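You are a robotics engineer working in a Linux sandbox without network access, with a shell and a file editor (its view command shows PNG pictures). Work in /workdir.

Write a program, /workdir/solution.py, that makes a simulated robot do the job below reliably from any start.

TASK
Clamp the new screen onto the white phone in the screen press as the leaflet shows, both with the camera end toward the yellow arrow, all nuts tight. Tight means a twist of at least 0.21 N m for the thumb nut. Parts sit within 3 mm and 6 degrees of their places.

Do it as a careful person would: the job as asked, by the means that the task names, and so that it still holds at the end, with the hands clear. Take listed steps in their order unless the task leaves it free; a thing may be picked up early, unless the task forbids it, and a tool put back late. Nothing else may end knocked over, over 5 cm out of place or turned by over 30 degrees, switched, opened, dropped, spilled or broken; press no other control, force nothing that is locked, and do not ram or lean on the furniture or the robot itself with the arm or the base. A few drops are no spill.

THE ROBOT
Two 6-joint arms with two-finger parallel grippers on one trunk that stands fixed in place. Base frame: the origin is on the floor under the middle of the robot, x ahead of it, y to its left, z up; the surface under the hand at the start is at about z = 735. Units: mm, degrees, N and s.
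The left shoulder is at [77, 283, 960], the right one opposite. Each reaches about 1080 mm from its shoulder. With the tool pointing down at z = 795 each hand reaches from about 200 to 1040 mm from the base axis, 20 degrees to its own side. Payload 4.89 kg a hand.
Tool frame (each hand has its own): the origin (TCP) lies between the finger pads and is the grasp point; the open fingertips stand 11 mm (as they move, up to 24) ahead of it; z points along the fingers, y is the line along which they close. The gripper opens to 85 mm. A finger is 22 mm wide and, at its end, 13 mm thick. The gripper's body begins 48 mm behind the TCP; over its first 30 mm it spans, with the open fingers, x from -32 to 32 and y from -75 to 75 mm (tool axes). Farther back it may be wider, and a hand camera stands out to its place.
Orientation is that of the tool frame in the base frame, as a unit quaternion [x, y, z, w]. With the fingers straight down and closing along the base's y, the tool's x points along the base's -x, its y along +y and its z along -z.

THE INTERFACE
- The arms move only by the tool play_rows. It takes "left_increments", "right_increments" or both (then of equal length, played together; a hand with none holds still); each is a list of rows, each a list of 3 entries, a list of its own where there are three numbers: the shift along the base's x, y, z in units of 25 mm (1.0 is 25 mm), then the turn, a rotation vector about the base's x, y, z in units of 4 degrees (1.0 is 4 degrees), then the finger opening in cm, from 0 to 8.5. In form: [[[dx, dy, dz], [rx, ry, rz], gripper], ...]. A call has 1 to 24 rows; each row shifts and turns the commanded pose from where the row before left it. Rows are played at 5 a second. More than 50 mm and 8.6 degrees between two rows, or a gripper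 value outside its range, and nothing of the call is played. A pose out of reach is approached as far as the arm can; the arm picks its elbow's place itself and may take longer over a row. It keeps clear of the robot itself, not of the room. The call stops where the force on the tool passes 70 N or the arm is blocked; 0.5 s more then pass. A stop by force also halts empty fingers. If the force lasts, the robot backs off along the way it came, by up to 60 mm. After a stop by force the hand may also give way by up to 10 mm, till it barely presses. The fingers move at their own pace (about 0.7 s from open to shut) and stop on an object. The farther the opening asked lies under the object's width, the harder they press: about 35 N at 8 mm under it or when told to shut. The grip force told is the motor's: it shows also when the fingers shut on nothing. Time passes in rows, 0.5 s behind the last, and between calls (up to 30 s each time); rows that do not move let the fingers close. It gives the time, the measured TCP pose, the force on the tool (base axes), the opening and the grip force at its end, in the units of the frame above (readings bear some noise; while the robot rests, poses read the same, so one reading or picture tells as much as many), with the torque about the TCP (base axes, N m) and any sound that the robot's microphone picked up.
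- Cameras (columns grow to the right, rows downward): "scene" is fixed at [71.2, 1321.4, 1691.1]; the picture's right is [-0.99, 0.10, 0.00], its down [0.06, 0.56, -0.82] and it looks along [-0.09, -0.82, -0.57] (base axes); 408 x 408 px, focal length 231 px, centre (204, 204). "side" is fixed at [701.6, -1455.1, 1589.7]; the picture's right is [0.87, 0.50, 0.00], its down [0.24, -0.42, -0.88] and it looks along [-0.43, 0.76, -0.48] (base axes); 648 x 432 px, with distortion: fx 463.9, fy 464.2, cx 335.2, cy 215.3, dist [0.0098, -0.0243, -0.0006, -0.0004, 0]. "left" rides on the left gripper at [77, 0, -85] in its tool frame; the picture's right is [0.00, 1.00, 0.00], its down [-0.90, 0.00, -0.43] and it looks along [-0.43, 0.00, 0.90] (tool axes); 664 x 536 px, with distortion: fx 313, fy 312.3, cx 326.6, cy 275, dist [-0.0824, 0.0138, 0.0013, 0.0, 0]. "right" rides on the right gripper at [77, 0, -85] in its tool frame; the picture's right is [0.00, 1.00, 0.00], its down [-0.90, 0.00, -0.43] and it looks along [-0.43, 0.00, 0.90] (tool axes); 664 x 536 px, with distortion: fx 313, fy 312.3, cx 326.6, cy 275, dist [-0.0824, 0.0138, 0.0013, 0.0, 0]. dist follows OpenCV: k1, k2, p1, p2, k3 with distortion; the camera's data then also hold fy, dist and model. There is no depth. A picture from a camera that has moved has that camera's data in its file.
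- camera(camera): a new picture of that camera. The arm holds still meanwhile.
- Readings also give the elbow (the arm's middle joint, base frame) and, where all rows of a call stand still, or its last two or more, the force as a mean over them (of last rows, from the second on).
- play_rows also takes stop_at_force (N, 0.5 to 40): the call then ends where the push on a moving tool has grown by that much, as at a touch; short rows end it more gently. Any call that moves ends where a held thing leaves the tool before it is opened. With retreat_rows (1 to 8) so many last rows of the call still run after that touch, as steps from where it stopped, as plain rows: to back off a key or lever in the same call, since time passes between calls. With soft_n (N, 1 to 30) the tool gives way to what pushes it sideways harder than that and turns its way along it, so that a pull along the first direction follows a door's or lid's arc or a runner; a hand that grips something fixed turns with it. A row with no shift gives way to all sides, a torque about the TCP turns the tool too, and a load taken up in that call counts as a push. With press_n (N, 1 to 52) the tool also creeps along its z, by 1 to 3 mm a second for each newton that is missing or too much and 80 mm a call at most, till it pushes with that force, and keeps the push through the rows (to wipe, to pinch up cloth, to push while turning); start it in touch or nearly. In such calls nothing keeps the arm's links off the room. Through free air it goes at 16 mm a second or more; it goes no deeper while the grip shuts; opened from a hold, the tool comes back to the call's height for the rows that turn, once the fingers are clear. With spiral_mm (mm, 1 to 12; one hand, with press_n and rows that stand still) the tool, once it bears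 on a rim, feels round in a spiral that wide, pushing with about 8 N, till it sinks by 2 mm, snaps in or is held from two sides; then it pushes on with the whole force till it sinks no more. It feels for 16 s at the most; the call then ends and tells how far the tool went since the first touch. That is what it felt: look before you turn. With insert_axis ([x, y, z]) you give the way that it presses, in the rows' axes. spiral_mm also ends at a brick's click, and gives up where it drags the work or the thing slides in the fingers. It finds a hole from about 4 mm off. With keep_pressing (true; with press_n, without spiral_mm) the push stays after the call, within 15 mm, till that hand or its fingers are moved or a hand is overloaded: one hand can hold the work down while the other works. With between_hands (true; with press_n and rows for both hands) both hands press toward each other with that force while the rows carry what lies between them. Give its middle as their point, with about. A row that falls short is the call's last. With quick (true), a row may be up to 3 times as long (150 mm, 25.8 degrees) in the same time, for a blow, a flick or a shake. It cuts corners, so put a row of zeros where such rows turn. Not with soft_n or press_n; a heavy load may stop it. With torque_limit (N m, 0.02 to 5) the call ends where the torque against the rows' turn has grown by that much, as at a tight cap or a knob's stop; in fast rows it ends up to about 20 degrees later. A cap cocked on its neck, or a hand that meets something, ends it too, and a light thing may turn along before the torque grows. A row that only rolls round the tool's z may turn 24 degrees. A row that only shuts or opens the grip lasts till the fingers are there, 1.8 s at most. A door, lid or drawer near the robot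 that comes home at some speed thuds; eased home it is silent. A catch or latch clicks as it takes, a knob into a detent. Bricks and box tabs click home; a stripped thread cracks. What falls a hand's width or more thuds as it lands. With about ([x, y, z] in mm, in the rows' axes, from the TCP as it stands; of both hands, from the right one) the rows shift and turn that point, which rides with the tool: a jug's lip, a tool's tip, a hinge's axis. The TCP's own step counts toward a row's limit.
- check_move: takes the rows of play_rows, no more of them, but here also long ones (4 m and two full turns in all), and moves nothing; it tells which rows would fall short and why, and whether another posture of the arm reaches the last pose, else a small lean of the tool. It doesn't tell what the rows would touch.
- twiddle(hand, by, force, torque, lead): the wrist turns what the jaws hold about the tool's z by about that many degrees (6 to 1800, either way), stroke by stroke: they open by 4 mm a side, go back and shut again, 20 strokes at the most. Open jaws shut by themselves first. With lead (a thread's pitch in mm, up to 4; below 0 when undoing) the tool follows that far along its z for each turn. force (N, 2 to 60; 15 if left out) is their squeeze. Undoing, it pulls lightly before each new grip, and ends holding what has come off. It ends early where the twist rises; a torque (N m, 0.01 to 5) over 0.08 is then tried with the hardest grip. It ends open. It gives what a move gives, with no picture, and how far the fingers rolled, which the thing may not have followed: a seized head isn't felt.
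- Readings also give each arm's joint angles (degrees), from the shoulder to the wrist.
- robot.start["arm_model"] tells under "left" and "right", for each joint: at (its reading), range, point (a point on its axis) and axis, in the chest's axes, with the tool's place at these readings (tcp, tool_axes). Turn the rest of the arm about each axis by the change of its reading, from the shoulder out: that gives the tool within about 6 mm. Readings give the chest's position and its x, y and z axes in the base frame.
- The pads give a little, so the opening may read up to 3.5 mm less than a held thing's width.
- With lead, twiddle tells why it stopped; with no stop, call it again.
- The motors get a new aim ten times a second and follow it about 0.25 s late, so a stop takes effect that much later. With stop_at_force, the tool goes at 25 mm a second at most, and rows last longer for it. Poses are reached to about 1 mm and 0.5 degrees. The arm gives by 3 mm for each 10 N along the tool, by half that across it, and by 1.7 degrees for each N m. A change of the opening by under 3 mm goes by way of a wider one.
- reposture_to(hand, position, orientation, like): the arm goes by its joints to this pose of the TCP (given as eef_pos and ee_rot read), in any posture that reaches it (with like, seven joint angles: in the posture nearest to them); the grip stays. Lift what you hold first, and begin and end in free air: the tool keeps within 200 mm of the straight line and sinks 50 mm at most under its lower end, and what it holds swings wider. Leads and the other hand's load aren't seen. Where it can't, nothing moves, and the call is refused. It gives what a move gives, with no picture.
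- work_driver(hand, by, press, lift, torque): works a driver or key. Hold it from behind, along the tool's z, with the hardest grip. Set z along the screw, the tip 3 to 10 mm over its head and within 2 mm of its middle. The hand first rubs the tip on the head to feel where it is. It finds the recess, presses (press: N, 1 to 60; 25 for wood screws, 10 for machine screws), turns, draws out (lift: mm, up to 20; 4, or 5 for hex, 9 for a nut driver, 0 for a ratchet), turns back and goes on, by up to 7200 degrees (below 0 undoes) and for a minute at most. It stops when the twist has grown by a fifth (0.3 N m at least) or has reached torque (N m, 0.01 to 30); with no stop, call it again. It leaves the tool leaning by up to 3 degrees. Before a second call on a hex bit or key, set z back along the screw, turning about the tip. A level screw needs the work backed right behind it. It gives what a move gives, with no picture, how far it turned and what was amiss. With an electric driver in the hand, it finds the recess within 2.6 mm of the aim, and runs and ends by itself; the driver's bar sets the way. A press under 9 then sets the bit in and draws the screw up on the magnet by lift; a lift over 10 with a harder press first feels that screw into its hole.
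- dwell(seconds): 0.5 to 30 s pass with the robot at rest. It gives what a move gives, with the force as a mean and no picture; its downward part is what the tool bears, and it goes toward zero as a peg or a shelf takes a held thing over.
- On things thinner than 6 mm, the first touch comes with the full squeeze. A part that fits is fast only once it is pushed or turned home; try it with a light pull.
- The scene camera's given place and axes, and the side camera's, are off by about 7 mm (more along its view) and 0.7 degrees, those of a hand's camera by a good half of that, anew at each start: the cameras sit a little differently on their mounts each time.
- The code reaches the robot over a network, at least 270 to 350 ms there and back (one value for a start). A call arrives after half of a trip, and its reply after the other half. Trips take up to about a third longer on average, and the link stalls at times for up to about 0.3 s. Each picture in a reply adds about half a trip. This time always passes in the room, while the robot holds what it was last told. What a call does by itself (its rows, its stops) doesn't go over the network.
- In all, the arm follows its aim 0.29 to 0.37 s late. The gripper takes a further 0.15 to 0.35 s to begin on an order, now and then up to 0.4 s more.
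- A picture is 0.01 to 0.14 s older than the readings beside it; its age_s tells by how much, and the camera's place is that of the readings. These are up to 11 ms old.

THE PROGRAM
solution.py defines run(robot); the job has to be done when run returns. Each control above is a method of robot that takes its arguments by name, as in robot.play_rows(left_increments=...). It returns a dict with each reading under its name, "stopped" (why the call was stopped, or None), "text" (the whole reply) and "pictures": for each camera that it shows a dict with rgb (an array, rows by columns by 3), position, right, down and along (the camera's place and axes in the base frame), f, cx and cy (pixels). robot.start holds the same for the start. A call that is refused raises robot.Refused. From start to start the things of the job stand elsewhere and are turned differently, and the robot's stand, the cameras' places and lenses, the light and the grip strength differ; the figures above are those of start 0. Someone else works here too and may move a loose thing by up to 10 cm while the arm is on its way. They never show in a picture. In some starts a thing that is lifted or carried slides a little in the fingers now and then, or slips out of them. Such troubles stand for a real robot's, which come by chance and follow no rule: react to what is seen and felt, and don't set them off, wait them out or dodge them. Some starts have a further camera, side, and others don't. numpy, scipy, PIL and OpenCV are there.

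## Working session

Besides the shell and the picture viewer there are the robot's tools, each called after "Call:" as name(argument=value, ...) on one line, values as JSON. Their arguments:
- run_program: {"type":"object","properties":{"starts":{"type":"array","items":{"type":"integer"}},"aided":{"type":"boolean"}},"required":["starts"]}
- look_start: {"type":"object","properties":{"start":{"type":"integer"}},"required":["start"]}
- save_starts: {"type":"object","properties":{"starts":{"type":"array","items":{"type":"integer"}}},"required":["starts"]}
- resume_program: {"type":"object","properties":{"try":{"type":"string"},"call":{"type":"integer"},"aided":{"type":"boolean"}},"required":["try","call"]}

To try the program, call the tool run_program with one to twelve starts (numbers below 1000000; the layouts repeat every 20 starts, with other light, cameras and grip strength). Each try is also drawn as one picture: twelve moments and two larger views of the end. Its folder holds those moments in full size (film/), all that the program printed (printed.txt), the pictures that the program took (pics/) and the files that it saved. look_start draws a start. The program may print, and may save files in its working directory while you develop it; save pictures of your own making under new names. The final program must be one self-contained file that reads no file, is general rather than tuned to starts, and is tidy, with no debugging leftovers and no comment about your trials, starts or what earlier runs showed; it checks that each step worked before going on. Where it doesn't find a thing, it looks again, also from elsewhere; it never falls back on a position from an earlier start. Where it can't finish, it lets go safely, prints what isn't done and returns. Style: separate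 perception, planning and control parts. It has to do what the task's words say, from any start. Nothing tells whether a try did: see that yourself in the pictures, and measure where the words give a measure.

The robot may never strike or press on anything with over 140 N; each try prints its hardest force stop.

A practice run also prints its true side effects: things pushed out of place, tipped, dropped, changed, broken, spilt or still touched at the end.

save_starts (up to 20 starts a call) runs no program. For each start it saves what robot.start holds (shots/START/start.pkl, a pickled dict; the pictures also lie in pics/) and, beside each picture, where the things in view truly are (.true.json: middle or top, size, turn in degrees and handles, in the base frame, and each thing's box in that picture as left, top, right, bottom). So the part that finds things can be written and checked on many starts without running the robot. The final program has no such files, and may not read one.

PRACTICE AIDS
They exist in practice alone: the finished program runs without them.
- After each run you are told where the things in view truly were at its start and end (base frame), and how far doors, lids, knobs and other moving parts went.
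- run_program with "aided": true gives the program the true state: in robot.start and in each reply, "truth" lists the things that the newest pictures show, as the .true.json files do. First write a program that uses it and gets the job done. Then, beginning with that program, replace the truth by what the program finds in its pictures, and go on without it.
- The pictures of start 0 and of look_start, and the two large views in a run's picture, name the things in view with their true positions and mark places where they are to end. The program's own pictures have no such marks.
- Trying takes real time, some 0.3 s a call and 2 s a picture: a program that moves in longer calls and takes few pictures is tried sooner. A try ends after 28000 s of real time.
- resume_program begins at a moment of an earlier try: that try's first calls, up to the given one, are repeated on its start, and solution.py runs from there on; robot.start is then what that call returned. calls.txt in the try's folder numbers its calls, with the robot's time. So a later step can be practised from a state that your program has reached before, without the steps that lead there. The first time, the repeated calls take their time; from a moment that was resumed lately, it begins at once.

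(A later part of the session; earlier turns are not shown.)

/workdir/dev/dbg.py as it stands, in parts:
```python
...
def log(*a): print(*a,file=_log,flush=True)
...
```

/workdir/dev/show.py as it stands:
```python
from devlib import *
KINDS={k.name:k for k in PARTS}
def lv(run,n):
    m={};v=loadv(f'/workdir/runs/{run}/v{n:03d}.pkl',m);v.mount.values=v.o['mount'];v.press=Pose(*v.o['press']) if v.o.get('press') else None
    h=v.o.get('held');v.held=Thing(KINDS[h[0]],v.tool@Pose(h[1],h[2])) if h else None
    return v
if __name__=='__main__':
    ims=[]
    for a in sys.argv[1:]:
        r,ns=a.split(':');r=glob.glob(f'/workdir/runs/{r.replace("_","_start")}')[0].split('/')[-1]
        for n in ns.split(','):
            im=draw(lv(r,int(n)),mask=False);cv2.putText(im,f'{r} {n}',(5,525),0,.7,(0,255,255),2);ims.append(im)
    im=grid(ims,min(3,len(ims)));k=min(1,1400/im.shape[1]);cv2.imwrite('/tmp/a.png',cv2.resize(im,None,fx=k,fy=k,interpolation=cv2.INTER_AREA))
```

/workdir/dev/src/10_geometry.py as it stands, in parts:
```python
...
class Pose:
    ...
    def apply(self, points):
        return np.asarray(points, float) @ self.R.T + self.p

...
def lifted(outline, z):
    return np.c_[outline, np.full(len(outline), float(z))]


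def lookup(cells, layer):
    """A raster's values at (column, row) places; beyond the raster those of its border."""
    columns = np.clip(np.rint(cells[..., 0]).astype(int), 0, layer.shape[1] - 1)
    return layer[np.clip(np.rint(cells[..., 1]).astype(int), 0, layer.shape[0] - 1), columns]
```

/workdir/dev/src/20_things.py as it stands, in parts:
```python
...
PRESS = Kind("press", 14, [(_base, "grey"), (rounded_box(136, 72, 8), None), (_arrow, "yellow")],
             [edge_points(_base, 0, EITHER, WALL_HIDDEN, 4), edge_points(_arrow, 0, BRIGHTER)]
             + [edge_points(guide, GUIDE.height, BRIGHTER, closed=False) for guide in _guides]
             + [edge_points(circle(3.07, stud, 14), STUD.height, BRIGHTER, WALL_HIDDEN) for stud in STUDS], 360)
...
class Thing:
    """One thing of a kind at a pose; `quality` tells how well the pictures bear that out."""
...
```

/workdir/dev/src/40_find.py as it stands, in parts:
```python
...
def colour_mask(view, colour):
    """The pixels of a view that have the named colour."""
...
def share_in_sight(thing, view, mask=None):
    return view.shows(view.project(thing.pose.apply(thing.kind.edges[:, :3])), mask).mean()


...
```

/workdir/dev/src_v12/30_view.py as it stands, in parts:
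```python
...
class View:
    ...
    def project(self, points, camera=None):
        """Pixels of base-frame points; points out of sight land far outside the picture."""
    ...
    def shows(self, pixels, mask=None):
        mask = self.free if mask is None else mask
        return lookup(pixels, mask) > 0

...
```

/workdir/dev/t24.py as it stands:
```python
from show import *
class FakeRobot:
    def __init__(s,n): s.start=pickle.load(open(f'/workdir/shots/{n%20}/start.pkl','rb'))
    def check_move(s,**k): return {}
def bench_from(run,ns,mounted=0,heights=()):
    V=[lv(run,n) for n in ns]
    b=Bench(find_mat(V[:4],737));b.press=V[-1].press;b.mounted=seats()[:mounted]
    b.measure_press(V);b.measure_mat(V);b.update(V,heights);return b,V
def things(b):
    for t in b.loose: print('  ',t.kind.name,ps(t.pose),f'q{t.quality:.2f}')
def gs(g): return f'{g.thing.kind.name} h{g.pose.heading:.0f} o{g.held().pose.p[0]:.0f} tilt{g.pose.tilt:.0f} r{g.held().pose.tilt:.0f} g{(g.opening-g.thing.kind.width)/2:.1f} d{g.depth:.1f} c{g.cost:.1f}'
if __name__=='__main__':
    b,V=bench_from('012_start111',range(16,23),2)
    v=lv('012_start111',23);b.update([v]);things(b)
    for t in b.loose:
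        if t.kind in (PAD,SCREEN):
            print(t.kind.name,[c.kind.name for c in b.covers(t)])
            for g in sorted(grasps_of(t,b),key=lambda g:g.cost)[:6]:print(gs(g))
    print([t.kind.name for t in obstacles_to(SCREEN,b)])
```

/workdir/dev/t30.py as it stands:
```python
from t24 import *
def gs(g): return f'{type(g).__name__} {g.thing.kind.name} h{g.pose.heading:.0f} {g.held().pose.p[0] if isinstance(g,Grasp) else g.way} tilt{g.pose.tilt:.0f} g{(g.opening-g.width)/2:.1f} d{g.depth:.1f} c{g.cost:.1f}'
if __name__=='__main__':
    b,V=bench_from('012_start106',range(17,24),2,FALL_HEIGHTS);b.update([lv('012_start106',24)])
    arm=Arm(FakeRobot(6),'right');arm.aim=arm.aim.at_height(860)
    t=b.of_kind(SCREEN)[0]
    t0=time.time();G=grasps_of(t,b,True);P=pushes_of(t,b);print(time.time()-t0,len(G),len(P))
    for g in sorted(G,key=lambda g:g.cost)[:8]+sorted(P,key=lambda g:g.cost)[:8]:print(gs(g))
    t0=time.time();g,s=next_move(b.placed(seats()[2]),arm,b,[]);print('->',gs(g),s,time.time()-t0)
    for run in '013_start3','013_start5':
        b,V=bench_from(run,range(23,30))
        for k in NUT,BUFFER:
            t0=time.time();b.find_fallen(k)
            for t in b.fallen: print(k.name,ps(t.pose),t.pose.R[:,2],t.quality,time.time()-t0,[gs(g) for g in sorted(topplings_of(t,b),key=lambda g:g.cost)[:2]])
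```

```bash
cd /workdir; for s in 3 7 12; do echo "=== $s"; grep -v "^    settle\|glance\|down dz\|picked\|^      \|hover" runs/015_start$s/log.txt | cut -c1-250 | sed -E 's/^(AFTER).*/\1/' ; done; grep -h -A1 "shoved" runs/015_start*/log.txt >/dev/null; python - <<'E'
import re
for s in (3,7,12):
    for l in open(f'/workdir/runs/015_start{s}/log.txt'):
        if l.startswith('AFTER'): print(s,[x for x in l[6:].strip().split('; ') if x.startswith(('thumb','buffer'))])
E
```

```text
=== 3
  survey right pic7 press (382.3,18.3,750.7) y-3.0 t0.0 mount [-0.62 -0.19  7.45  0.02  0.08  0.11] unexpl 2256
  Grasp buffer (509.5,56.9,748.7) y0.1 t0.1 q0.95 h0 [ 6.43  0.   18.49] tilt15 open31 depth6.1 cost6.5
  [  touch3 left 10.2] #33 t=80.0 (464.8,-120.6,759.5) y-179.7 t57.0 F[-0.4  0.3  1.2] w=18.0 g=34.3 stopped in row 8 (right hand): the force on the tool changed 
LAID buffer (464.2,-120.0,754.3) y180.0 t57.0
  survey right pic15 press (382.3,18.2,750.7) y-3.0 t0.0 mount [-0.62 -0.19  7.45  0.02  0.08  0.11] unexpl 148
  fallen ['(449.4,-116.3,746.2) y10.0 t90.0 q0.74']
  Push buffer (449.4,-116.3,746.2) y10.0 t90.0 q0.74 h100 [-27.57  -4.86  -0.  ] tilt0 open0 depth7.0 cost3.2
  [shoved] #67 t=152.7 (442.9,-117.6,858.5) y-80.1 t0.5 F[ 0.3 -0.1 -1.1] w=85.2 g=0.1  
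AFTER
  Grasp thumb nut (388.3,-91.8,750.7) y-7.3 t1.3 q1.00 h-7 [ 4.66  0.   11.47] tilt15 open38 depth12.9 cost2.3
  [  touch3 left 7.5] #80 t=189.5 (478.9,-160.0,759.1) y180.0 t56.9 F[-0.1 -0.2  1.2] w=28.0 g=42.9 stopped in row 8 (right hand): the force on the tool changed 
LAID thumb nut (479.3,-160.0,756.6) y180.0 t57.0
  survey right pic25 press (382.5,18.3,750.7) y-3.0 t0.0 mount [-0.62 -0.19  7.45  0.02  0.08  0.11] unexpl 247
  fallen ['(471.3,-164.6,750.5) y0.0 t90.0 q0.93']
  Push thumb nut (471.3,-164.6,750.5) y0.0 t90.0 q0.93 h0 [-28.  -0.  -0.] tilt0 open0 depth7.0 cost0.0
  [shoved] #120 t=267.7 (461.2,-164.2,859.1) y-179.9 t0.3 F[-0.7  0.7  0.1] w=85.2 g=0.0  
AFTER
!! SETBACK #124 pic28 q[0.96, 0.97, 0.79, 0.79] the press is not where it was
fail Traceback (most recent call last):
  File "solution.py", line 1978, in _jobrun
    lay_on_side(job,kind,heading);t=topple(job,kind,wrong)
    ~~~~~~~~~~~^^^^^^^^^^^^^^^^^^
  File "solution.py", line 1954, in lay_on_side
  File "solution.py", line 1909, in g
    r=f(s,*a,**k)
    raise Setback("the press is not where it was")
<run_path>.Setback: the press is not where it was

  Grasp thumb nut (367.4,-164.7,750.7) y11.6 t1.1 q1.00 h-24 [ 4.66  0.   11.47] tilt15 open38 depth12.9 cost4.1
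  [  touch3 left 8.0] #137 t=308.7 (387.1,-126.7,759.3) y159.7 t57.0 F[0.5 0.3 1.1] w=27.5 g=37.1 stopped in row 8 (right hand): the force on the tool changed 
LAID thumb nut (387.6,-126.4,756.3) y160.0 t57.0
  survey right pic36 press (382.5,18.3,750.7) y-3.0 t0.0 mount [-0.62 -0.19  7.45  0.02  0.08  0.11] unexpl 0
  fallen []
  Grasp thumb nut (447.3,-163.8,750.7) y-7.7 t0.1 q0.98 h-8 [ 4.66  0.   11.47] tilt15 open38 depth12.9 cost5.3
  [  touch3 left 8.0] #173 t=388.6 (408.8,-159.6,759.2) y-179.9 t56.8 F[ 0.  -0.3  0.7] w=25.8 g=42.7 stopped in row 8 (right hand): the force on the tool changed 
LAID thumb nut (409.1,-160.0,756.2) y180.0 t57.0
  survey right pic44 press (382.5,18.2,750.7) y-3.0 t0.0 mount [-0.62 -0.19  7.45  0.02  0.08  0.11] unexpl 0
  fallen []
  survey right pic51 press (382.4,18.2,750.7) y-3.0 t0.0 mount [-0.62 -0.19  7.45  0.02  0.08  0.11] unexpl 0
END 219 51 482.0
=== 7
  survey left pic7 press (376.8,0.4,750.9) y-0.0 t0.0 mount [ 0.2  -4.15 -2.13 -0.16 -0.18 -0.29] unexpl 4693
  Grasp buffer (431.9,154.5,748.9) y-179.9 t0.5 q0.96 h0 [ 5.17  0.   13.79] tilt15 open31 depth10.9 cost2.4
  [  touch3 left 10.6] #33 t=77.8 (449.2,138.8,759.2) y179.7 t56.9 F[0.2 0.3 0.3] w=18.9 g=35.9 stopped in row 6 (left hand): the force on the tool changed  
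LAID buffer (449.7,140.0,753.6) y180.0 t57.0
  survey left pic15 press (376.9,0.4,750.9) y-0.1 t0.0 mount [ 0.2  -4.15 -2.13 -0.16 -0.18 -0.29] unexpl 4756
  fallen ['(426.1,138.5,746.4) y170.0 t90.0 q0.76']
  Push buffer (426.1,138.5,746.4) y170.0 t90.0 q0.76 h-100 [-27.57   4.86   0.  ] tilt0 open0 depth7.0 cost2.9
  [shoved] #71 t=159.2 (431.1,137.7,860.3) y80.3 t0.4 F[0.3 0.1 0.1] w=85.1 g=0.0  
AFTER
  Grasp thumb nut (633.4,-90.6,750.9) y170.8 t0.9 q0.97 h-9 [ 4.66  0.   11.47] tilt15 open38 depth12.9 cost2.3
  [  touch3 left 7.4] #83 t=195.9 (469.6,169.9,759.1) y-179.6 t57.0 F[-0.6  0.9 -0.2] w=28.2 g=38.3 stopped in row 8 (left hand): the force on the tool changed  
LAID thumb nut (469.1,170.0,756.7) y180.0 t57.0
  survey left pic25 press (376.9,0.4,750.9) y-0.1 t0.0 mount [ 0.2  -4.15 -2.13 -0.16 -0.18 -0.29] unexpl 4635
  fallen []
!! SETBACK #109 pic26 q[0.26, 0.98, 0.82, 0.82] the press is not where it was
fail Traceback (most recent call last):
  File "solution.py", line 1978, in _jobrun
    lay_on_side(job,kind,heading);t=topple(job,kind,wrong)
    ~~~~~~~~~~~^^^^^^^^^^^^^^^^^^
  File "solution.py", line 1954, in lay_on_side
  File "solution.py", line 1909, in g
    r=f(s,*a,**k)
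    raise Setback("the press is not where it was")
<run_path>.Setback: the press is not where it was

  Grasp thumb nut (416.1,-140.7,750.9) y169.3 t0.9 q1.00 h-11 [ 4.66  0.   11.47] tilt15 open38 depth12.9 cost2.3
!! SETBACK #119 pic27 q[0.46, 0.31, 0.42, 0.36] the thumb nut slipped out of the fingers
fail Traceback (most recent call last):
  File "solution.py", line 1978, in _jobrun
    lay_on_side(job,kind,heading);t=topple(job,kind,wrong)
    ~~~~~~~~~~~^^^^^^^^^^^^^^^^^^
  File "solution.py", line 1956, in lay_on_side
    job.hand.pick(g);job.hand.rise();T=Terrain(b);best=None
  File "solution.py", line 1560, in rise
    arm.move(*steps, arm.aim.at_height(max(height, arm.aim.p[2] + 45)))
    ~~~~~~~~^^^^^^^^^^^^^^^^^^^^^^^^^^^^^^^^^^^^^^^^^^^^^^^^^^^^^^^^^^^
  File "solution.py", line 1406, in move
    if not self.play(poses + poses[-1:]):
  File "solution.py", line 1397, in play
    raise Setback(f"the {kind.name} slipped out of the fingers")
<run_path>.Setback: the thumb nut slipped out of the fingers

!! SETBACK #120 pic27 q[0.46, 0.31, 0.42, 0.36] the left arm was stopped: stopped in row 1 (left hand): the held thing left the tool; the commanded pose is now the measured one
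END 123 27 277.8
=== 12
  survey right pic7 press (426.7,0.2,750.6) y-0.0 t0.0 mount [ 0.61  0.76  4.93 -0.15  0.43  0.34] unexpl 1046
  Grasp buffer (507.8,184.7,748.7) y0.1 t0.4 q0.96 h0 [ 5.17  0.   13.79] tilt15 open31 depth10.9 cost2.4
  [  touch3 left 11.2] #33 t=80.1 (430.5,-179.6,759.5) y179.8 t57.0 F[0.2 0.6 0.3] w=18.8 g=28.9 stopped in row 6 (right hand): the force on the tool changed 
LAID buffer (430.2,-180.0,753.3) y180.0 t57.0
  survey right pic15 press (426.7,0.0,750.6) y-0.1 t0.0 mount [ 0.61  0.76  4.93 -0.15  0.43  0.34] unexpl 1147
  fallen ['(419.6,-182.0,746.1) y0.0 t90.0 q0.71']
  Push buffer (419.6,-182.0,746.1) y0.0 t90.0 q0.71 h90 [28.  0.  0.] tilt0 open0 depth7.0 cost2.9
  [shoved] #67 t=151.8 (414.1,-181.9,858.3) y-89.9 t0.3 F[ 0.5  0.  -1. ] w=85.7 g=0.1  
!! SETBACK #68 pic17 q[0.07, 0.0, 0.87, 0.87] the press is not where it was
fail Traceback (most recent call last):
  File "solution.py", line 1978, in _jobrun
    lay_on_side(job,kind,heading);t=topple(job,kind,wrong)
  File "solution.py", line 1973, in topple
  File "solution.py", line 1909, in g
    r=f(s,*a,**k)
    raise Setback("the press is not where it was")
<run_path>.Setback: the press is not where it was

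  Grasp thumb nut (651.4,-232.4,750.6) y1.6 t2.0 q1.00 h2 [ 4.66  0.   11.47] tilt15 open38 depth12.9 cost2.3
  [  touch3 left 8.1] #81 t=190.9 (408.6,-210.1,759.2) y-179.5 t57.2 F[-0.6  0.9  1.2] w=25.4 g=36.4 stopped in row 8 (right hand): the force on the tool changed 
LAID thumb nut (409.2,-210.0,756.1) y180.0 t57.0
  survey right pic25 press (426.6,0.1,750.6) y-0.1 t0.0 mount [ 0.61  0.76  4.93 -0.15  0.43  0.34] unexpl 1320
  fallen ['(400.3,-209.4,750.4) y0.0 t90.0 q0.95']
  Push thumb nut (400.3,-209.4,750.4) y0.0 t90.0 q0.95 h0 [-28.  -0.  -0.] tilt0 open0 depth7.0 cost0.0
  [shoved] #116 t=260.8 (388.9,-208.6,857.5) y-179.7 t0.0 F[0.5 0.5 0.6] w=85.2 g=0.1  
AFTER
!! SETBACK #120 pic28 q[0.26, 1.0, 0.84, 0.84] the press is not where it was
fail Traceback (most recent call last):
  File "solution.py", line 1978, in _jobrun
    lay_on_side(job,kind,heading);t=topple(job,kind,wrong)
    ~~~~~~~~~~~^^^^^^^^^^^^^^^^^^
  File "solution.py", line 1954, in lay_on_side
  File "solution.py", line 1909, in g
    r=f(s,*a,**k)
    raise Setback("the press is not where it was")
<run_path>.Setback: the press is not where it was

  Grasp thumb nut (402.8,-126.8,750.6) y-6.7 t1.4 q1.00 h-7 [ 4.66  0.   11.47] tilt15 open38 depth12.9 cost8.0
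  [  touch3 left 8.3] #133 t=300.9 (417.7,-146.6,759.4) y160.5 t56.7 F[-0.9  0.7  1.1] w=26.0 g=36.0 stopped in row 8 (right hand): the force on the tool changed 
LAID thumb nut (417.6,-146.4,756.1) y160.0 t57.0
  survey right pic36 press (426.6,0.1,750.6) y-0.1 t0.0 mount [ 0.61  0.76  4.93 -0.15  0.43  0.34] unexpl 1347
  fallen ['(410.0,-143.6,750.4) y-20.0 t90.0 q0.95']
  Push thumb nut (410.0,-143.6,750.4) y-20.0 t90.0 q0.95 h70 [-26.31   9.58  -0.  ] tilt0 open0 depth7.0 cost0.0
  [shoved] #167 t=370.3 (403.7,-140.8,858.2) y-109.9 t0.4 F[ 0.4  0.1 -1.1] w=85.3 g=0.0  
!! SETBACK #168 pic38 q[0.1, 0.1, 0.88, 0.87] the press is not where it was
fail Traceback (most recent call last):
  File "solution.py", line 1978, in _jobrun
    lay_on_side(job,kind,heading);t=topple(job,kind,wrong)
  File "solution.py", line 1973, in topple
  File "solution.py", line 1909, in g
    r=f(s,*a,**k)
    raise Setback("the press is not where it was")
<run_path>.Setback: the press is not where it was

  Grasp thumb nut (354.2,-161.8,750.6) y17.0 t1.5 q1.00 h17 [ 4.66  0.   11.47] tilt15 open38 depth12.9 cost8.5
  [  touch3 left 7.9] #182 t=409.7 (359.6,-159.9,759.5) y179.7 t57.1 F[-0.2 -0.1 -0.7] w=25.9 g=35.8 stopped in row 9 (right hand): the force on the tool changed 
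LAID thumb nut (359.6,-160.0,756.6) y180.0 t57.0
  survey right pic46 press (426.6,0.0,750.6) y-0.1 t0.0 mount [ 0.61  0.76  4.93 -0.15  0.43  0.34] unexpl 1046
  fallen []
  survey right pic53 press (426.7,0.1,750.6) y-0.0 t0.0 mount [ 0.61  0.76  4.93 -0.15  0.43  0.34] unexpl 1019
END 228 53 498.6
3 ['thumb  (367.3,-164.8,750.7) y11.8 t1.1 q1.00', 'thumb  (388.2,-92.0,750.7) y-7.2 t1.3 q1.00', 'buffer (515.3,-153.6,748.7) y0.0 t0.6 q0.98', 'buffer (318.6,-143.0,748.7) y0.0 t1.0 q0.98', 'thumb  (310.1,-203.5,750.7) y2.4 t1.4 q0.97', 'buffer (429.0,-117.9,748.7) y-0.0 t0.2 q0.96', 'thumb  (427.0,-236.6,750.7) y-7.6 t0.5 q0.93', 'buffer (367.8,125.1,748.9) y0.1 t0.1 q0.93']
3 ['thumb  (367.4,-164.4,750.7) y11.7 t1.1 q1.00', 'thumb  (427.0,-236.1,750.7) y-8.7 t0.7 q0.98', 'buffer (515.6,-153.4,748.7) y0.0 t0.6 q0.98', 'thumb  (447.1,-163.7,750.7) y-6.2 t0.1 q0.97', 'buffer (429.1,-117.6,748.7) y-0.0 t0.2 q0.96', 'buffer (367.8,125.0,748.9) y0.1 t0.1 q0.96', 'thumb  (310.0,-203.1,750.7) y2.3 t1.4 q0.96', 'buffer (318.6,-142.8,748.7) y0.0 t1.0 q0.94']
7 ['buffer (488.0,241.7,749.0) y-179.9 t0.2 q0.96', 'buffer (417.6,138.0,748.9) y0.1 t0.2 q0.96', 'buffer (262.7,49.1,749.0) y-179.9 t0.9 q0.96', 'thumb  (297.8,-219.9,750.9) y-175.8 t0.4 q0.99', 'thumb  (416.1,-140.6,750.9) y169.6 t0.9 q0.97', 'thumb  (343.9,-150.4,750.9) y170.4 t0.7 q0.95', 'thumb  (633.2,-90.6,750.9) y170.9 t0.9 q0.93', 'buffer (394.8,-190.9,748.9) y-179.9 t0.7 q0.90']
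12 ['thumb  (354.3,-162.0,750.6) y16.2 t1.5 q1.00', 'thumb  (403.0,-127.2,750.6) y-6.6 t1.4 q1.00', 'thumb  (376.5,-210.1,750.6) y-4.2 t0.1 q1.00', 'thumb  (346.1,-231.2,750.6) y7.4 t2.2 q0.98', 'buffer (429.3,-182.7,748.6) y0.1 t0.4 q0.95', 'buffer (351.2,95.9,748.6) y0.1 t1.1 q0.92', 'buffer (609.1,209.2,749.2) y0.1 t0.6 q0.91', 'buffer (312.2,145.6,749.7) y0.2 t1.1 q0.86']
```

```bash
cd /workdir/dev; python show.py 015_3:28 015_7:26,27 015_12:17,28,38; cat > t33.py <<'E'
from t30 import *
for run,n in ('015_start3',28),('015_start7',26),('015_start12',17),('015_start12',28),('015_start12',38):
    v=lv(run,n);p=v.press
    out=[]
    for pts,c,w in PRESS.patches:
        px=v.project(p.apply(lifted(pts,0)));s=v.shows(px);out.append((c,w,round(s.mean(),2),round(lookup(px[s],colour_mask(v,c)).mean(),2) if s.any() else None))
    print(run,n,round(share_in_sight(Thing(PRESS,p),v),2),out)
E
python t33.py; sed -n 112,122p ../runs/015_start7/calls.txt; grep -n "picked\|down dz" ../runs/015_start7/log.txt | tail -2; grep -c "press is not where" ../runs/01[24]_*/log.txt
```

```text
015_start3 28 0.8 [('grey', 1.0, np.float64(0.9), np.float64(0.93)), ('yellow', 1.0, np.float64(1.0), np.float64(0.0)), ('grey', -1.0, np.float64(0.82), np.float64(0.0))]
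015_start7 26 0.8 [('grey', 1.0, np.float64(0.9), np.float64(0.93)), ('yellow', 1.0, np.float64(1.0), np.float64(0.12)), ('grey', -1.0, np.float64(0.8), np.float64(0.04))]
015_start12 17 0.6 [('grey', 1.0, np.float64(0.9), np.float64(0.85)), ('yellow', 1.0, np.float64(1.0), np.float64(0.0)), ('grey', -1.0, np.float64(0.48), np.float64(0.0))]
015_start12 28 0.83 [('grey', 1.0, np.float64(0.93), np.float64(0.89)), ('yellow', 1.0, np.float64(1.0), np.float64(0.25)), ('grey', -1.0, np.float64(0.85), np.float64(0.06))]
015_start12 38 0.73 [('grey', 1.0, np.float64(0.88), np.float64(0.89)), ('yellow', 1.0, np.float64(1.0), np.float64(0.25)), ('grey', -1.0, np.float64(0.82), np.float64(0.0))]
112 249.9 s play_rows
113 250.2 s camera
114 253.4 s play_rows
115 258.4 s play_rows
116 261.4 s play_rows
117 263.4 s play_rows
118 265.0 s play_rows
119 267.3 s play_rows
120 268.3 s play_rows
121 270.3 s play_rows
122 276.1 s play_rows
48:  [down dz=[ 0.25  0.21 -0.5 ]] #116 t=261.4 (417.3,-140.7,763.6) y169.2 t15.0 F[0.5 0.1 0.2] w=38.9 g=0.0  
49:  [picked] #118 t=265.0 (417.7,-139.7,773.3) y169.3 t14.7 F[-0.6  0.3 -1.2] w=27.3 g=36.3  
../runs/012_start100/log.txt:0
../runs/012_start101/log.txt:0
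../runs/012_start102/log.txt:0
../runs/012_start103/log.txt:0
../runs/012_start104/log.txt:0
../runs/012_start105/log.txt:0
../runs/012_start106/log.txt:0
../runs/012_start107/log.txt:0
../runs/012_start108/log.txt:0
../runs/012_start109/log.txt:0
../runs/012_start110/log.txt:0
../runs/012_start111/log.txt:0
../runs/014_start3/log.txt:0
```

View /tmp/a.png

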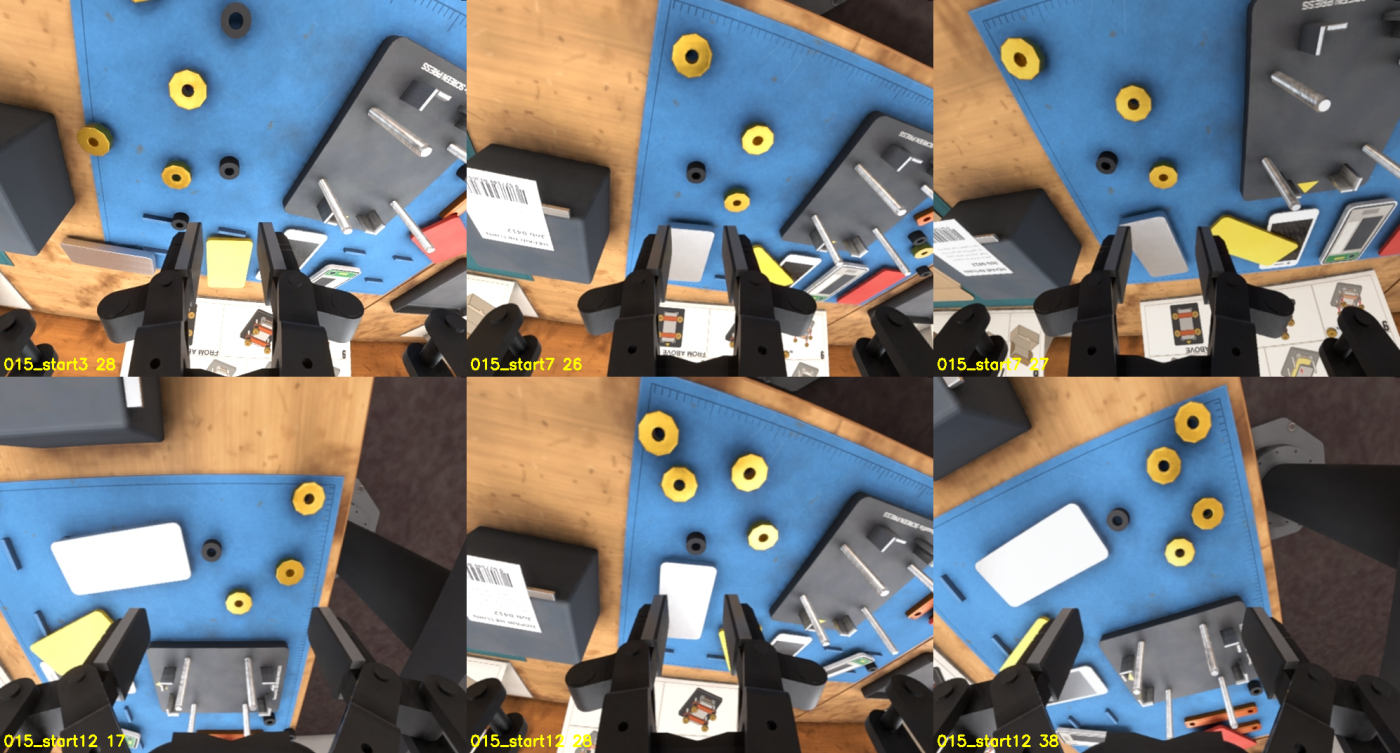

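```bash
cd /workdir/dev; wc -l src/*.py; cat build.sh; cat src/00*.py src/10_geometry.py src/20_things.py src/30_view.py 2>/dev/null
```

```text
  115 src/10_geometry.py
  196 src/20_things.py
  157 src/30_view.py
  253 src/40_find.py
  211 src/45_bench.py
  326 src/50_plan.py
  205 src/60_control.py
  420 src/70_job.py
 1883 total
cd /workdir/dev; cat src/*.py "$@" > /workdir/solution.py; python -m pyflakes /workdir/solution.py 2>/dev/null; python -c "import ast;ast.parse(open('/workdir/solution.py').read())"
import functools
import itertools
import re

import cv2
import numpy as np
from scipy.spatial.transform import Rotation

# =============================================================================
# Geometry (millimetres and degrees throughout)
# =============================================================================

UP = np.array([0.0, 0.0, 1.0])
POINTING_DOWN = np.diag([-1.0, 1.0, -1.0])
HALF_TURN = (0, 0, 0, 0, 0, 180)


def turn(rotation_vector):
    return Rotation.from_rotvec(rotation_vector, degrees=True).as_matrix()


def turn_vector(matrix):
    return Rotation.from_matrix(matrix).as_rotvec(degrees=True)


def wrap(angle, period=360.0):
    return (angle + period / 2) % period - period / 2


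def downward(yaw, pitch=0.0):
    """Tool axes with the fingers down and the camera looking toward the heading `yaw`."""
    return turn([0, 0, yaw]) @ turn([0, pitch, 0]) @ POINTING_DOWN


class Pose:
    """A rigid placement: axes R and origin p."""

    def __init__(self, R=None, p=(0, 0, 0)):
        self.R = np.eye(3) if R is None else np.array(R, float)
        self.p = np.array(p, float)

    @classmethod
    def level(cls, x, y, z, yaw=0.0):
        return cls(turn([0, 0, yaw]), (x, y, z))

    def __matmul__(self, other):
        return Pose(self.R @ other.R, self.apply(other.p))

    def apply(self, points):
        return np.asarray(points, float) @ self.R.T + self.p

    def inverse(self):
        return Pose(self.R.T, -self.R.T @ self.p)

    def shifted(self, shift):
        return Pose(self.R, self.p + shift)

    def at_height(self, z):
        return Pose(self.R, (self.p[0], self.p[1], z))

    def raised(self, height):
        return self.shifted(height * UP)

    def advanced(self, distance):
        """Shifted along its own z."""
        return self.shifted(distance * self.R[:, 2])

    def levelled(self):
        return Pose.level(*self.p, self.yaw)

    def nudged(self, step):
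        """Shifted along and turned about its own axes."""
        return self @ Pose(turn(step[3:]), step[:3])

    def gap_to(self, other):
        """Distance and angle to another pose."""
        return np.linalg.norm(other.p - self.p), np.linalg.norm(turn_vector(self.R.T @ other.R))

    @property
    def yaw(self):
        return np.degrees(np.arctan2(self.R[1, 0], self.R[0, 0]))

    @property
    def heading(self):
        """Of a tool that points down: where its camera looks."""
        return wrap(self.yaw + 180)

    @property
    def tilt(self):
        return np.degrees(np.arccos(min(1.0, abs(self.R[2, 2]))))


def rounded_box(length, width, radius, centre=(0.0, 0.0)):
    """Anticlockwise outline of a rectangle with round corners."""
    corners = []
    for k, (sx, sy) in enumerate([(1, 1), (-1, 1), (-1, -1), (1, -1)]):
        angles = np.radians(90 * k + np.linspace(0, 90, 5 if radius else 1))
        middle = [sx * (length / 2 - radius), sy * (width / 2 - radius)]
        corners.append(middle + radius * np.c_[np.cos(angles), np.sin(angles)])
    return np.vstack(corners) + centre


def circle(radius, centre=(0.0, 0.0), sides=24):
    angles = (np.arange(sides) + 0.5) * 2 * np.pi / sides
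    return radius / np.cos(np.pi / sides) * np.c_[np.cos(angles), np.sin(angles)] + centre


def lifted(outline, z):
    return np.c_[outline, np.full(len(outline), float(z))]


def lookup(cells, layer):
    """A raster's values at (column, row) places; beyond the raster those of its border."""
    columns = np.clip(np.rint(cells[..., 0]).astype(int), 0, layer.shape[1] - 1)
    return layer[np.clip(np.rint(cells[..., 1]).astype(int), 0, layer.shape[0] - 1), columns]


# =============================================================================
# What the things and the gripper look like
#
# A thing's frame has its origin in the middle of its top face, z up and x along
# its length: toward the camera end of phone and screen, toward the press's arrow.
# =============================================================================

ALWAYS, WALL_HIDDEN, WALL_SEEN = 0, -1, 1
BRIGHTER, EITHER, DARKER = 1, 0, -1
HOLE = "hole"


def edge_points(outline, z=0.0, inside=EITHER, when=ALWAYS, spacing=3.0, closed=True):
    """Rows of (point, outward normal, brightness inside, when it shows) along an outline."""
    outline = np.asarray(outline, float)
    ends = np.roll(outline, -1, axis=0) if closed else outline[1:]
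    rows = []
    for a, b in zip(outline, ends):
        length = np.linalg.norm(b - a)
        along = (b - a) / length
        count = max(1, int(length / spacing))
        for share in (np.arange(count) + 0.5) / count:
            rows.append([*(a + share * (b - a)), z, along[1], -along[0], 0.0, inside, when])
    return np.array(rows)


def patch(x0, x1, y0, y1):
    return rounded_box(x1 - x0, y1 - y0, 0, ((x0 + x1) / 2, (y0 + y1) / 2))


def within(outline, points):
    """How deep each point lies inside a convex anticlockwise outline; below 0 is outside."""
    sides = np.roll(outline, -1, axis=0) - outline
    inward = sides[:, ::-1] * [-1, 1] / np.linalg.norm(sides, axis=1, keepdims=True)
    return ((points[..., None, :2] - outline) * inward).sum(-1).min(-1)


def colour_patches(paint):
    """Sample points, colour and weight for each painted area; a weight below 0 marks
    where the rim's colour must not show: in the holes and in a ring around the thing."""
    outline, rim = paint[0]
    half = outline.max(0) + 8
    step = np.sqrt(half.prod()) / 24
    points = np.array(list(itertools.product(*[np.arange(-h, h, step) for h in half])))
    depths = [within(area, points) for area, _ in paint]
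    areas = [np.all([depths[k] > 1.5] + [depth < -1.5 for depth in depths[k + 1:]], axis=0) for k in range(len(paint))]
    holes = [area for area, (_, colour) in zip(areas, paint) if colour == HOLE]
    patches = [(area, colour, 1.0) for area, (_, colour) in zip(areas, paint) if colour not in (None, HOLE)]
    patches += [(np.any(holes, axis=0), rim, -1.0)] if holes else []
    patches += [((depths[0] < -3.5) & (depths[0] > -7), rim, -0.4 if holes else -1.0)]
    shuffle = np.random.default_rng(0).permutation
    return [(shuffle(points[area])[:60], colour, weight) for area, colour, weight in patches]


class Shape:
    """An upright prism under its top face."""

    def __init__(self, outline, height):
        self.outline, self.height = outline, height
        self.length, self.width = np.ptp(outline, axis=0)

    def body(self, pose, margin=0.0):
        """Corner points of its volume, those of the top face first."""
        outline = self.outline * (1 + 2 * margin / np.array([self.length, self.width]))
        return pose.apply(np.vstack([lifted(outline, 0), lifted(outline, -self.height)]))


class Kind(Shape):
    """Shape and looks of one kind of thing; `paint` lists (outline, colour) from the bottom up."""

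    def __init__(self, name, height, paint, edges, symmetry, count=1):
        super().__init__(paint[0][0], height)
        self.name, self.count = name, count
        self.patches = colour_patches(paint)
        self.edges = np.vstack(edges)
        self.symmetry = symmetry        # the turn after which it looks the same
        self.is_round = symmetry < 90


STUD, STUDS = Shape(circle(4, sides=8), 61.0), [(36, 46), (-36, -46), (36, -46), (-36, 46)]
GUIDE, GUIDES = Shape(rounded_box(14, 15, 0), 23.0), [(x, y) for x in (59.6, -59.6) for y in (26.1, -26.1)]
RIB, RIBS = Shape(rounded_box(4, 34, 0), 7.0), [(x, y) for x in (69.5, 136.5) for y in (-180, -90, 0, 90, 180)]
THREAD_PITCH, THREAD_ENTRY = 1.25, 5.75      # a nut meets the thread that far above its seat
SCREEN_MARKS = np.array([(52, 14.3), (52, 14.3), (52, -4), (52, 0), (52, 4)])

_slab = rounded_box(124, 58, 8)
_board, _battery = patch(38.7, 55.2, -23, 23), patch(-38, 29.4, -5, 20.3)
_glass = patch(-44.7, 44.7, -24.8, 24.8)
_bar = rounded_box(113.4, 19.8, 4)
_bar_holes = [circle(4.5, (x, 0), 32) for x in (46, -46)]
_nut, _ring, _bore = circle(13.15, sides=10) @ turn([0, 0, 18])[:2, :2].T, circle(9.5), circle(4.5, sides=20)
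_base, _mat = rounded_box(169.4, 129.4, 8), rounded_box(374, 494, 0)
_arrow = np.array([[68.85, -11.35], [83.3, 0], [68.85, 11.35]])
_guides = [np.array([[66.6, 19], [66.6, 33.6], [52.5, 33.6]])[::sx * sy] * (sx, sy)
           for sx in (1, -1) for sy in (1, -1)]

BED = Kind("red bed", 5, [(_slab, "red")], [edge_points(_slab)], 180)
PHONE = Kind("phone", 6, [(_slab, "pale"), (_board, "green"), (_battery, "grey")],
             [edge_points(_slab, 0, BRIGHTER), edge_points(_battery, 0, DARKER),
              edge_points(_board, 0, DARKER)], 360)
SCREEN = Kind("screen", 2, [(_slab, "pale"), (_glass, "glass")],
              [edge_points(_slab), edge_points(_glass, 0, DARKER)], 360)
PAD = Kind("yellow pad", 5, [(_slab, "yellow")], [edge_points(_slab)], 180)
PLATE = Kind("pressure plate", 10, [(_slab, "pale"), (_glass, "pale"), (_battery, "pale")],
             [edge_points(_slab, 0, BRIGHTER)], 180)
BAR = Kind("cross bar", 8, [(_bar, "orange")] + [(hole, HOLE) for hole in _bar_holes],
           [edge_points(_bar)] + [edge_points(hole) for hole in _bar_holes], 180, 2)
BUFFER = Kind("buffer", 12, [(_ring, "rubber"), (_bore, HOLE)],
              [edge_points(_ring, 0, EITHER, WALL_HIDDEN), edge_points(_ring, 0, BRIGHTER, WALL_SEEN),
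               edge_points(_ring, -12, EITHER, WALL_SEEN), edge_points(_bore, 0, DARKER)], 15, 4)
NUT = Kind("thumb nut", 14, [(_nut, "brass"), (_bore, HOLE)],
           [edge_points(_nut, spacing=2), edge_points(_bore, 0, DARKER)], 36, 4)
PRESS = Kind("press", 14, [(_base, "grey"), (rounded_box(136, 72, 8), None), (_arrow, "yellow")],
             [edge_points(_base, 0, EITHER, WALL_HIDDEN, 4), edge_points(_arrow, 0, BRIGHTER)]
             + [edge_points(guide, GUIDE.height, BRIGHTER, closed=False) for guide in _guides]
             + [edge_points(circle(3.07, stud, 14), STUD.height, BRIGHTER, WALL_HIDDEN) for stud in STUDS], 360)
MAT = Kind("mat", 2, [(_mat, None)],
           [edge_points(_mat, spacing=12)]
           + [edge_points(RIB.outline + rib, RIB.height, BRIGHTER) for rib in RIBS], 360)
LAYERS = [BED, PHONE, SCREEN, PAD, PLATE]
PARTS = LAYERS + [BAR, BUFFER, NUT]
SOLIDS = {BUFFER: [BUFFER.body(Pose())],        # the convex pieces of the parts that can fall on their side
          NUT: [Shape(_nut, 9).body(Pose()), Shape(circle(7.5), NUT.height).body(Pose())]}


class Thing:
    """One thing of a kind at a pose; `quality` tells how well the pictures bear that out."""

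    def __init__(self, kind, pose, quality=1.0):
        self.kind, self.pose, self.quality = kind, pose, quality

    def body(self, margin=0.0):
        return self.kind.body(self.pose, margin)

    def footprint(self, margin=0.0):
        return self.body(margin)[:len(self.kind.outline), :2]

    def top_at(self, points):
        """The height of its top face's plane over the given places."""
        normal = self.pose.R[:, 2]
        return self.pose.p[2] - (points[..., :2] - self.pose.p[:2]) @ normal[:2] / normal[2]

    def overlap(self, other, margin=0.0):
        """Area and middle of the part of the table that both of them stand over."""
        area, corners = cv2.intersectConvexConvex(self.footprint(margin).astype(np.float32),
                                                  other.footprint().astype(np.float32))
        return area, corners.reshape(-1, 2).mean(0) if area > 0 else None


FULL_OPENING = 85.0
CAMERA_PLACE = np.array([77.0, 0.0, -85.0])     # in the tool frame
CLEAR_SIGHT = np.array([-0.25, 0.0, 0.968])     # toward the middle of what the fingers leave of the picture


def tip_reach(opening):
    """How far the fingertips stand ahead of the TCP; they swing on an arc."""
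    return 24.5 - 0.96 * (57 - np.sqrt(57 ** 2 - (opening / 2 - 5.1) ** 2))


def hand_sections(opening):
    """The hand as convex blocks in the tool frame, each a list of (half x, y from, y to, z)."""
    y, tip = opening / 2, tip_reach(opening)
    finger = [[(11, y, y + 7, tip), (11, y, y + 7, tip - 39)],
              [(8, y + 6, y + 13, tip - 3), (13, y + 5, y + 18, tip - 39)],
              [(13, y + 2, y + 18, tip - 39), (10, y + 2, y + 38, tip - 53), (20, 4, 30, -60)],
              [(13, y + 22, max(y + 41, 70), tip - 54), (15, 35, 78, -75)]]
    blocks = [[(x, side * a, side * b, z) for x, a, b, z in block] for block in finger for side in (1, -1)]
    return blocks + [[(13, -38, 38, -48), (32, -40, 40, -62), (38, -45, 45, -80)]]


def hand_blocks(opening):
    """Corner points of each block of the hand."""
    return [np.array([(sx * x, y, z) for x, a, b, z in block for sx in (1, -1) for y in (a, b)], float)
            for block in hand_sections(opening)]


def hand_points(opening):
    """Points that fill the hand and its camera, to test them against the surroundings."""
    def span(a, b, step):
        return np.linspace(a, b, int(abs(b - a) / step) + 2)

    points = list(itertools.product(span(55, 105, 12), span(-25, 25, 12), [-75]))
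    for block in hand_sections(opening):
        for lower, upper in zip(np.array(block), np.array(block[1:])):
            for share in np.linspace(0, 1, 4):
                x, a, b, z = lower + share * (upper - lower)
                points += itertools.product(span(-x, x, 7), span(a, b, 7), [z])
    return np.array(points)


@functools.lru_cache(maxsize=None)
def swept_by_hand(width, opening):
    """The points of the hand both open and closed on a width, with the fingertips at z = 0."""
    return np.vstack([hand_points(w) - tip_reach(w) * UP for w in (opening, width + 2)])


# =============================================================================
# Perception: cameras and model fitting
# =============================================================================

class Mount:
    """How a hand camera really sits: a lever from the TCP and a twist, in its reported axes."""

    SPREAD = np.array([4.0, 4.0, 7.0, 0.4, 0.4, 0.4])

    def __init__(self, picture, tool):
        axes = reported_axes(picture)
        self.nominal = np.r_[axes.T @ (np.array(picture["position"]) - tool.p), 0, 0, 0]
        self.values = self.nominal.copy()
        self.calibrated = False


def reported_axes(picture):
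    u, _, vt = np.linalg.svd(np.array([picture["right"], picture["down"], picture["along"]]).T)
    return u @ vt


class View:
    """One picture with the geometry that belongs to it; a fixed camera has no tool."""

    def __init__(self, picture, tool=None, opening=None, mount=None):
        self.image = np.asarray(picture["rgb"])[..., :3].astype(np.float32)
        self.focal = np.array([picture["f"], picture.get("fy", picture["f"])])
        self.centre = np.array([picture["cx"], picture["cy"]])
        self.distortion = np.array(picture.get("dist", np.zeros(5)), float)
        self.axes, self.tool = reported_axes(picture), tool or Pose()
        self.mount = mount or Mount(picture, self.tool)
        self.colours = {}
        self.free = np.zeros(self.image.shape[:2], np.uint8)
        self.free[3:-3, 3:-3] = 1
        if tool:
            self.free = self.without([tool.apply(block) for block in hand_blocks(opening)], 5)

    def camera(self, values=None):
        values = self.mount.values if values is None else values
        return Pose(self.axes @ turn(values[3:]), self.tool.p + self.axes @ values[:3])

    def project(self, points, camera=None):
        """Pixels of base-frame points; points out of sight land far outside the picture."""
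        local = (camera or self.camera()).inverse().apply(points)
        depth = np.maximum(local[..., 2], 1.0)
        x, y = local[..., 0] / depth, local[..., 1] / depth
        k1, k2, p1, p2, k3 = self.distortion
        r2 = np.minimum(x * x + y * y, 3.0)
        gain = 1 + r2 * (k1 + r2 * (k2 + r2 * k3))
        u = x * gain + 2 * p1 * x * y + p2 * (r2 + 2 * x * x)
        v = y * gain + 2 * p2 * x * y + p1 * (r2 + 2 * y * y)
        return np.clip(np.stack([u, v], -1) * self.focal + self.centre, -4000, 4000)

    def without(self, bodies, margin=2):
        """The mask of usable pixels, less those that the given convex bodies cover."""
        if not len(bodies):
            return self.free
        covered = np.zeros_like(self.free)
        for body in bodies:
            between = (body[:, None] + body[None]).reshape(-1, 3) / 2
            cv2.fillConvexPoly(covered, cv2.convexHull(self.project(between).round().astype(np.int32)), 1)
        return self.free & (1 - cv2.dilate(covered, np.ones((2 * margin + 1,) * 2, np.uint8)))

    def sample(self, pixels, method=cv2.INTER_LINEAR):
        pixels = pixels.astype(np.float32)
        return cv2.remap(self.image, pixels[..., 0], pixels[..., 1], method)

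    def shows(self, pixels, mask=None):
        mask = self.free if mask is None else mask
        return lookup(pixels, mask) > 0

    def nearest_edges(self, pixels, normals, inside, reach):
        """Offset along each normal to the best colour edge, and that edge's strength."""
        steps = np.arange(-reach - 1, reach + 1.01, 0.5)
        line = pixels[:, None] + steps[None, :, None] * normals[:, None]
        across = 0.7 * (normals[:, ::-1] * [1, -1])[:, None]
        profile = sum(self.sample(line + k * across, method=cv2.INTER_CUBIC) for k in (-1, 0, 1)) / 3
        change = profile[:, 2:] - profile[:, :-2]
        strength = np.linalg.norm(change, axis=2) * (change.sum(2) * inside[:, None] <= 0)
        before, here, after = strength[:, :-2], strength[:, 1:-1], strength[:, 2:]
        steps = steps[2:-2]
        merit = np.where((here >= before) & (here > after), here * np.exp(-(steps / reach) ** 2), 0)
        best = (np.arange(len(pixels)), merit.argmax(1))
        bend = np.minimum(before[best] - 2 * here[best] + after[best], -1e-6)
        offset = steps[best[1]] + np.clip(0.25 * (before[best] - after[best]) / bend, -0.25, 0.25)
        return offset, np.where(merit[best] > 0, here[best], 0)


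class Match:
    """The edge points of a thing paired with the edges that one view shows."""

    MIN_STRENGTH = 9.0

    def __init__(self, kind, pose, view, mask, reach):
        camera = view.camera()
        points, outward = pose.apply(kind.edges[:, :3]), kind.edges[:, 3:6] @ pose.R.T
        pixels = view.project(points, camera)
        along = view.project(points + 0.1 * np.cross(pose.R[:, 2], outward), camera) - pixels
        normals = along[:, ::-1] * [-1, 1] / (np.linalg.norm(along, axis=1, keepdims=True) + 1e-9)
        facing = ((camera.p - points) * outward).sum(1)
        expected = view.shows(pixels, mask) & (facing * kind.edges[:, 7] >= 0)
        offset, strength = view.nearest_edges(pixels, normals, kind.edges[:, 6], reach)
        found = expected & (strength > self.MIN_STRENGTH)
        self.view, self.expected, self.found = view, expected, found
        self.points, self.normals = kind.edges[found, :3], normals[found]
        self.targets = (pixels + offset[:, None] * normals)[found]

    def errors(self, pose, mount_values=None):
        pixels = self.view.project(pose.apply(self.points), self.view.camera(mount_values))
        return ((pixels - self.targets) * self.normals).sum(1)

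    def agreeing(self, pose):
        """For each edge point, whether the view shows an edge just there."""
        close = self.found.copy()
        close[self.found] = np.abs(self.errors(pose)) < 0.9
        return close


WIDE, NARROW = (7, 5, 3, 2, 1.5, 1.5), (3, 2, 1.5, 1.5)
LOOSE = (20, 20, 8, 10, 10, 20)
LEVEL = (20, 20, 0.01, 0.01, 0.01, 20)
UPRIGHT = (20, 20, 10, 0.01, 0.01, 20)
NEARLY_LEVEL = (20, 20, 0.2, 1, 1, 20)
STEADY = (1.5, 1.5, 0.1, 0.1, 0.1, 1.5)
SEATED = (1, 1, 0.5, 0.3, 0.3, 2)
ON_THREAD = (0.3, 0.3, 5, 1, 1, 20)


def fit_pose(kind, guess, views, spread=LOOSE, reaches=WIDE, hidden_by=(), mount=None):
    """Refine a pose on the edges in the views; `spread` is how far each of its six
    coordinates may be off. With `mount`, that camera is calibrated along with it.
    The quality of the resulting thing is the share of its edges that the views show."""
    masks = [view.without(hidden_by) for view in views]
    weight = 1 / np.r_[spread, Mount.SPREAD if mount else []]
    state = np.r_[np.zeros(6), mount.values - mount.nominal if mount else []]

    def errors(matches, x):
        pose = guess.nudged(x[:6])
        return np.concatenate([m.errors(pose, mount.nominal + x[6:] if mount else None) for m in matches])

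    for reach in reaches:
        matches = [Match(kind, guess.nudged(state[:6]), view, mask, reach) for view, mask in zip(views, masks)]
        error = errors(matches, state)
        slope = np.array([errors(matches, state + 0.01 * unit) - error for unit in np.eye(len(state))]).T / 0.01
        step = np.zeros(len(state))
        for scale in (1.0, 0.6, 0.4, 0.3, 0.25):
            trust = 1 / (1 + ((error + slope @ step) / (scale * reach)) ** 2)
            step = -np.linalg.solve((slope.T * trust) @ slope + np.diag(weight ** 2),
                                    (slope.T * trust) @ error + weight ** 2 * state)
        state = state + step
        if mount:
            mount.values = mount.nominal + state[6:]
    pose = guess.nudged(state[:6])
    agreeing, expected = np.sum([(m.agreeing(pose).sum(), m.expected.sum()) for m in matches], axis=0)
    return Thing(kind, pose, agreeing / max(expected, 12))
```

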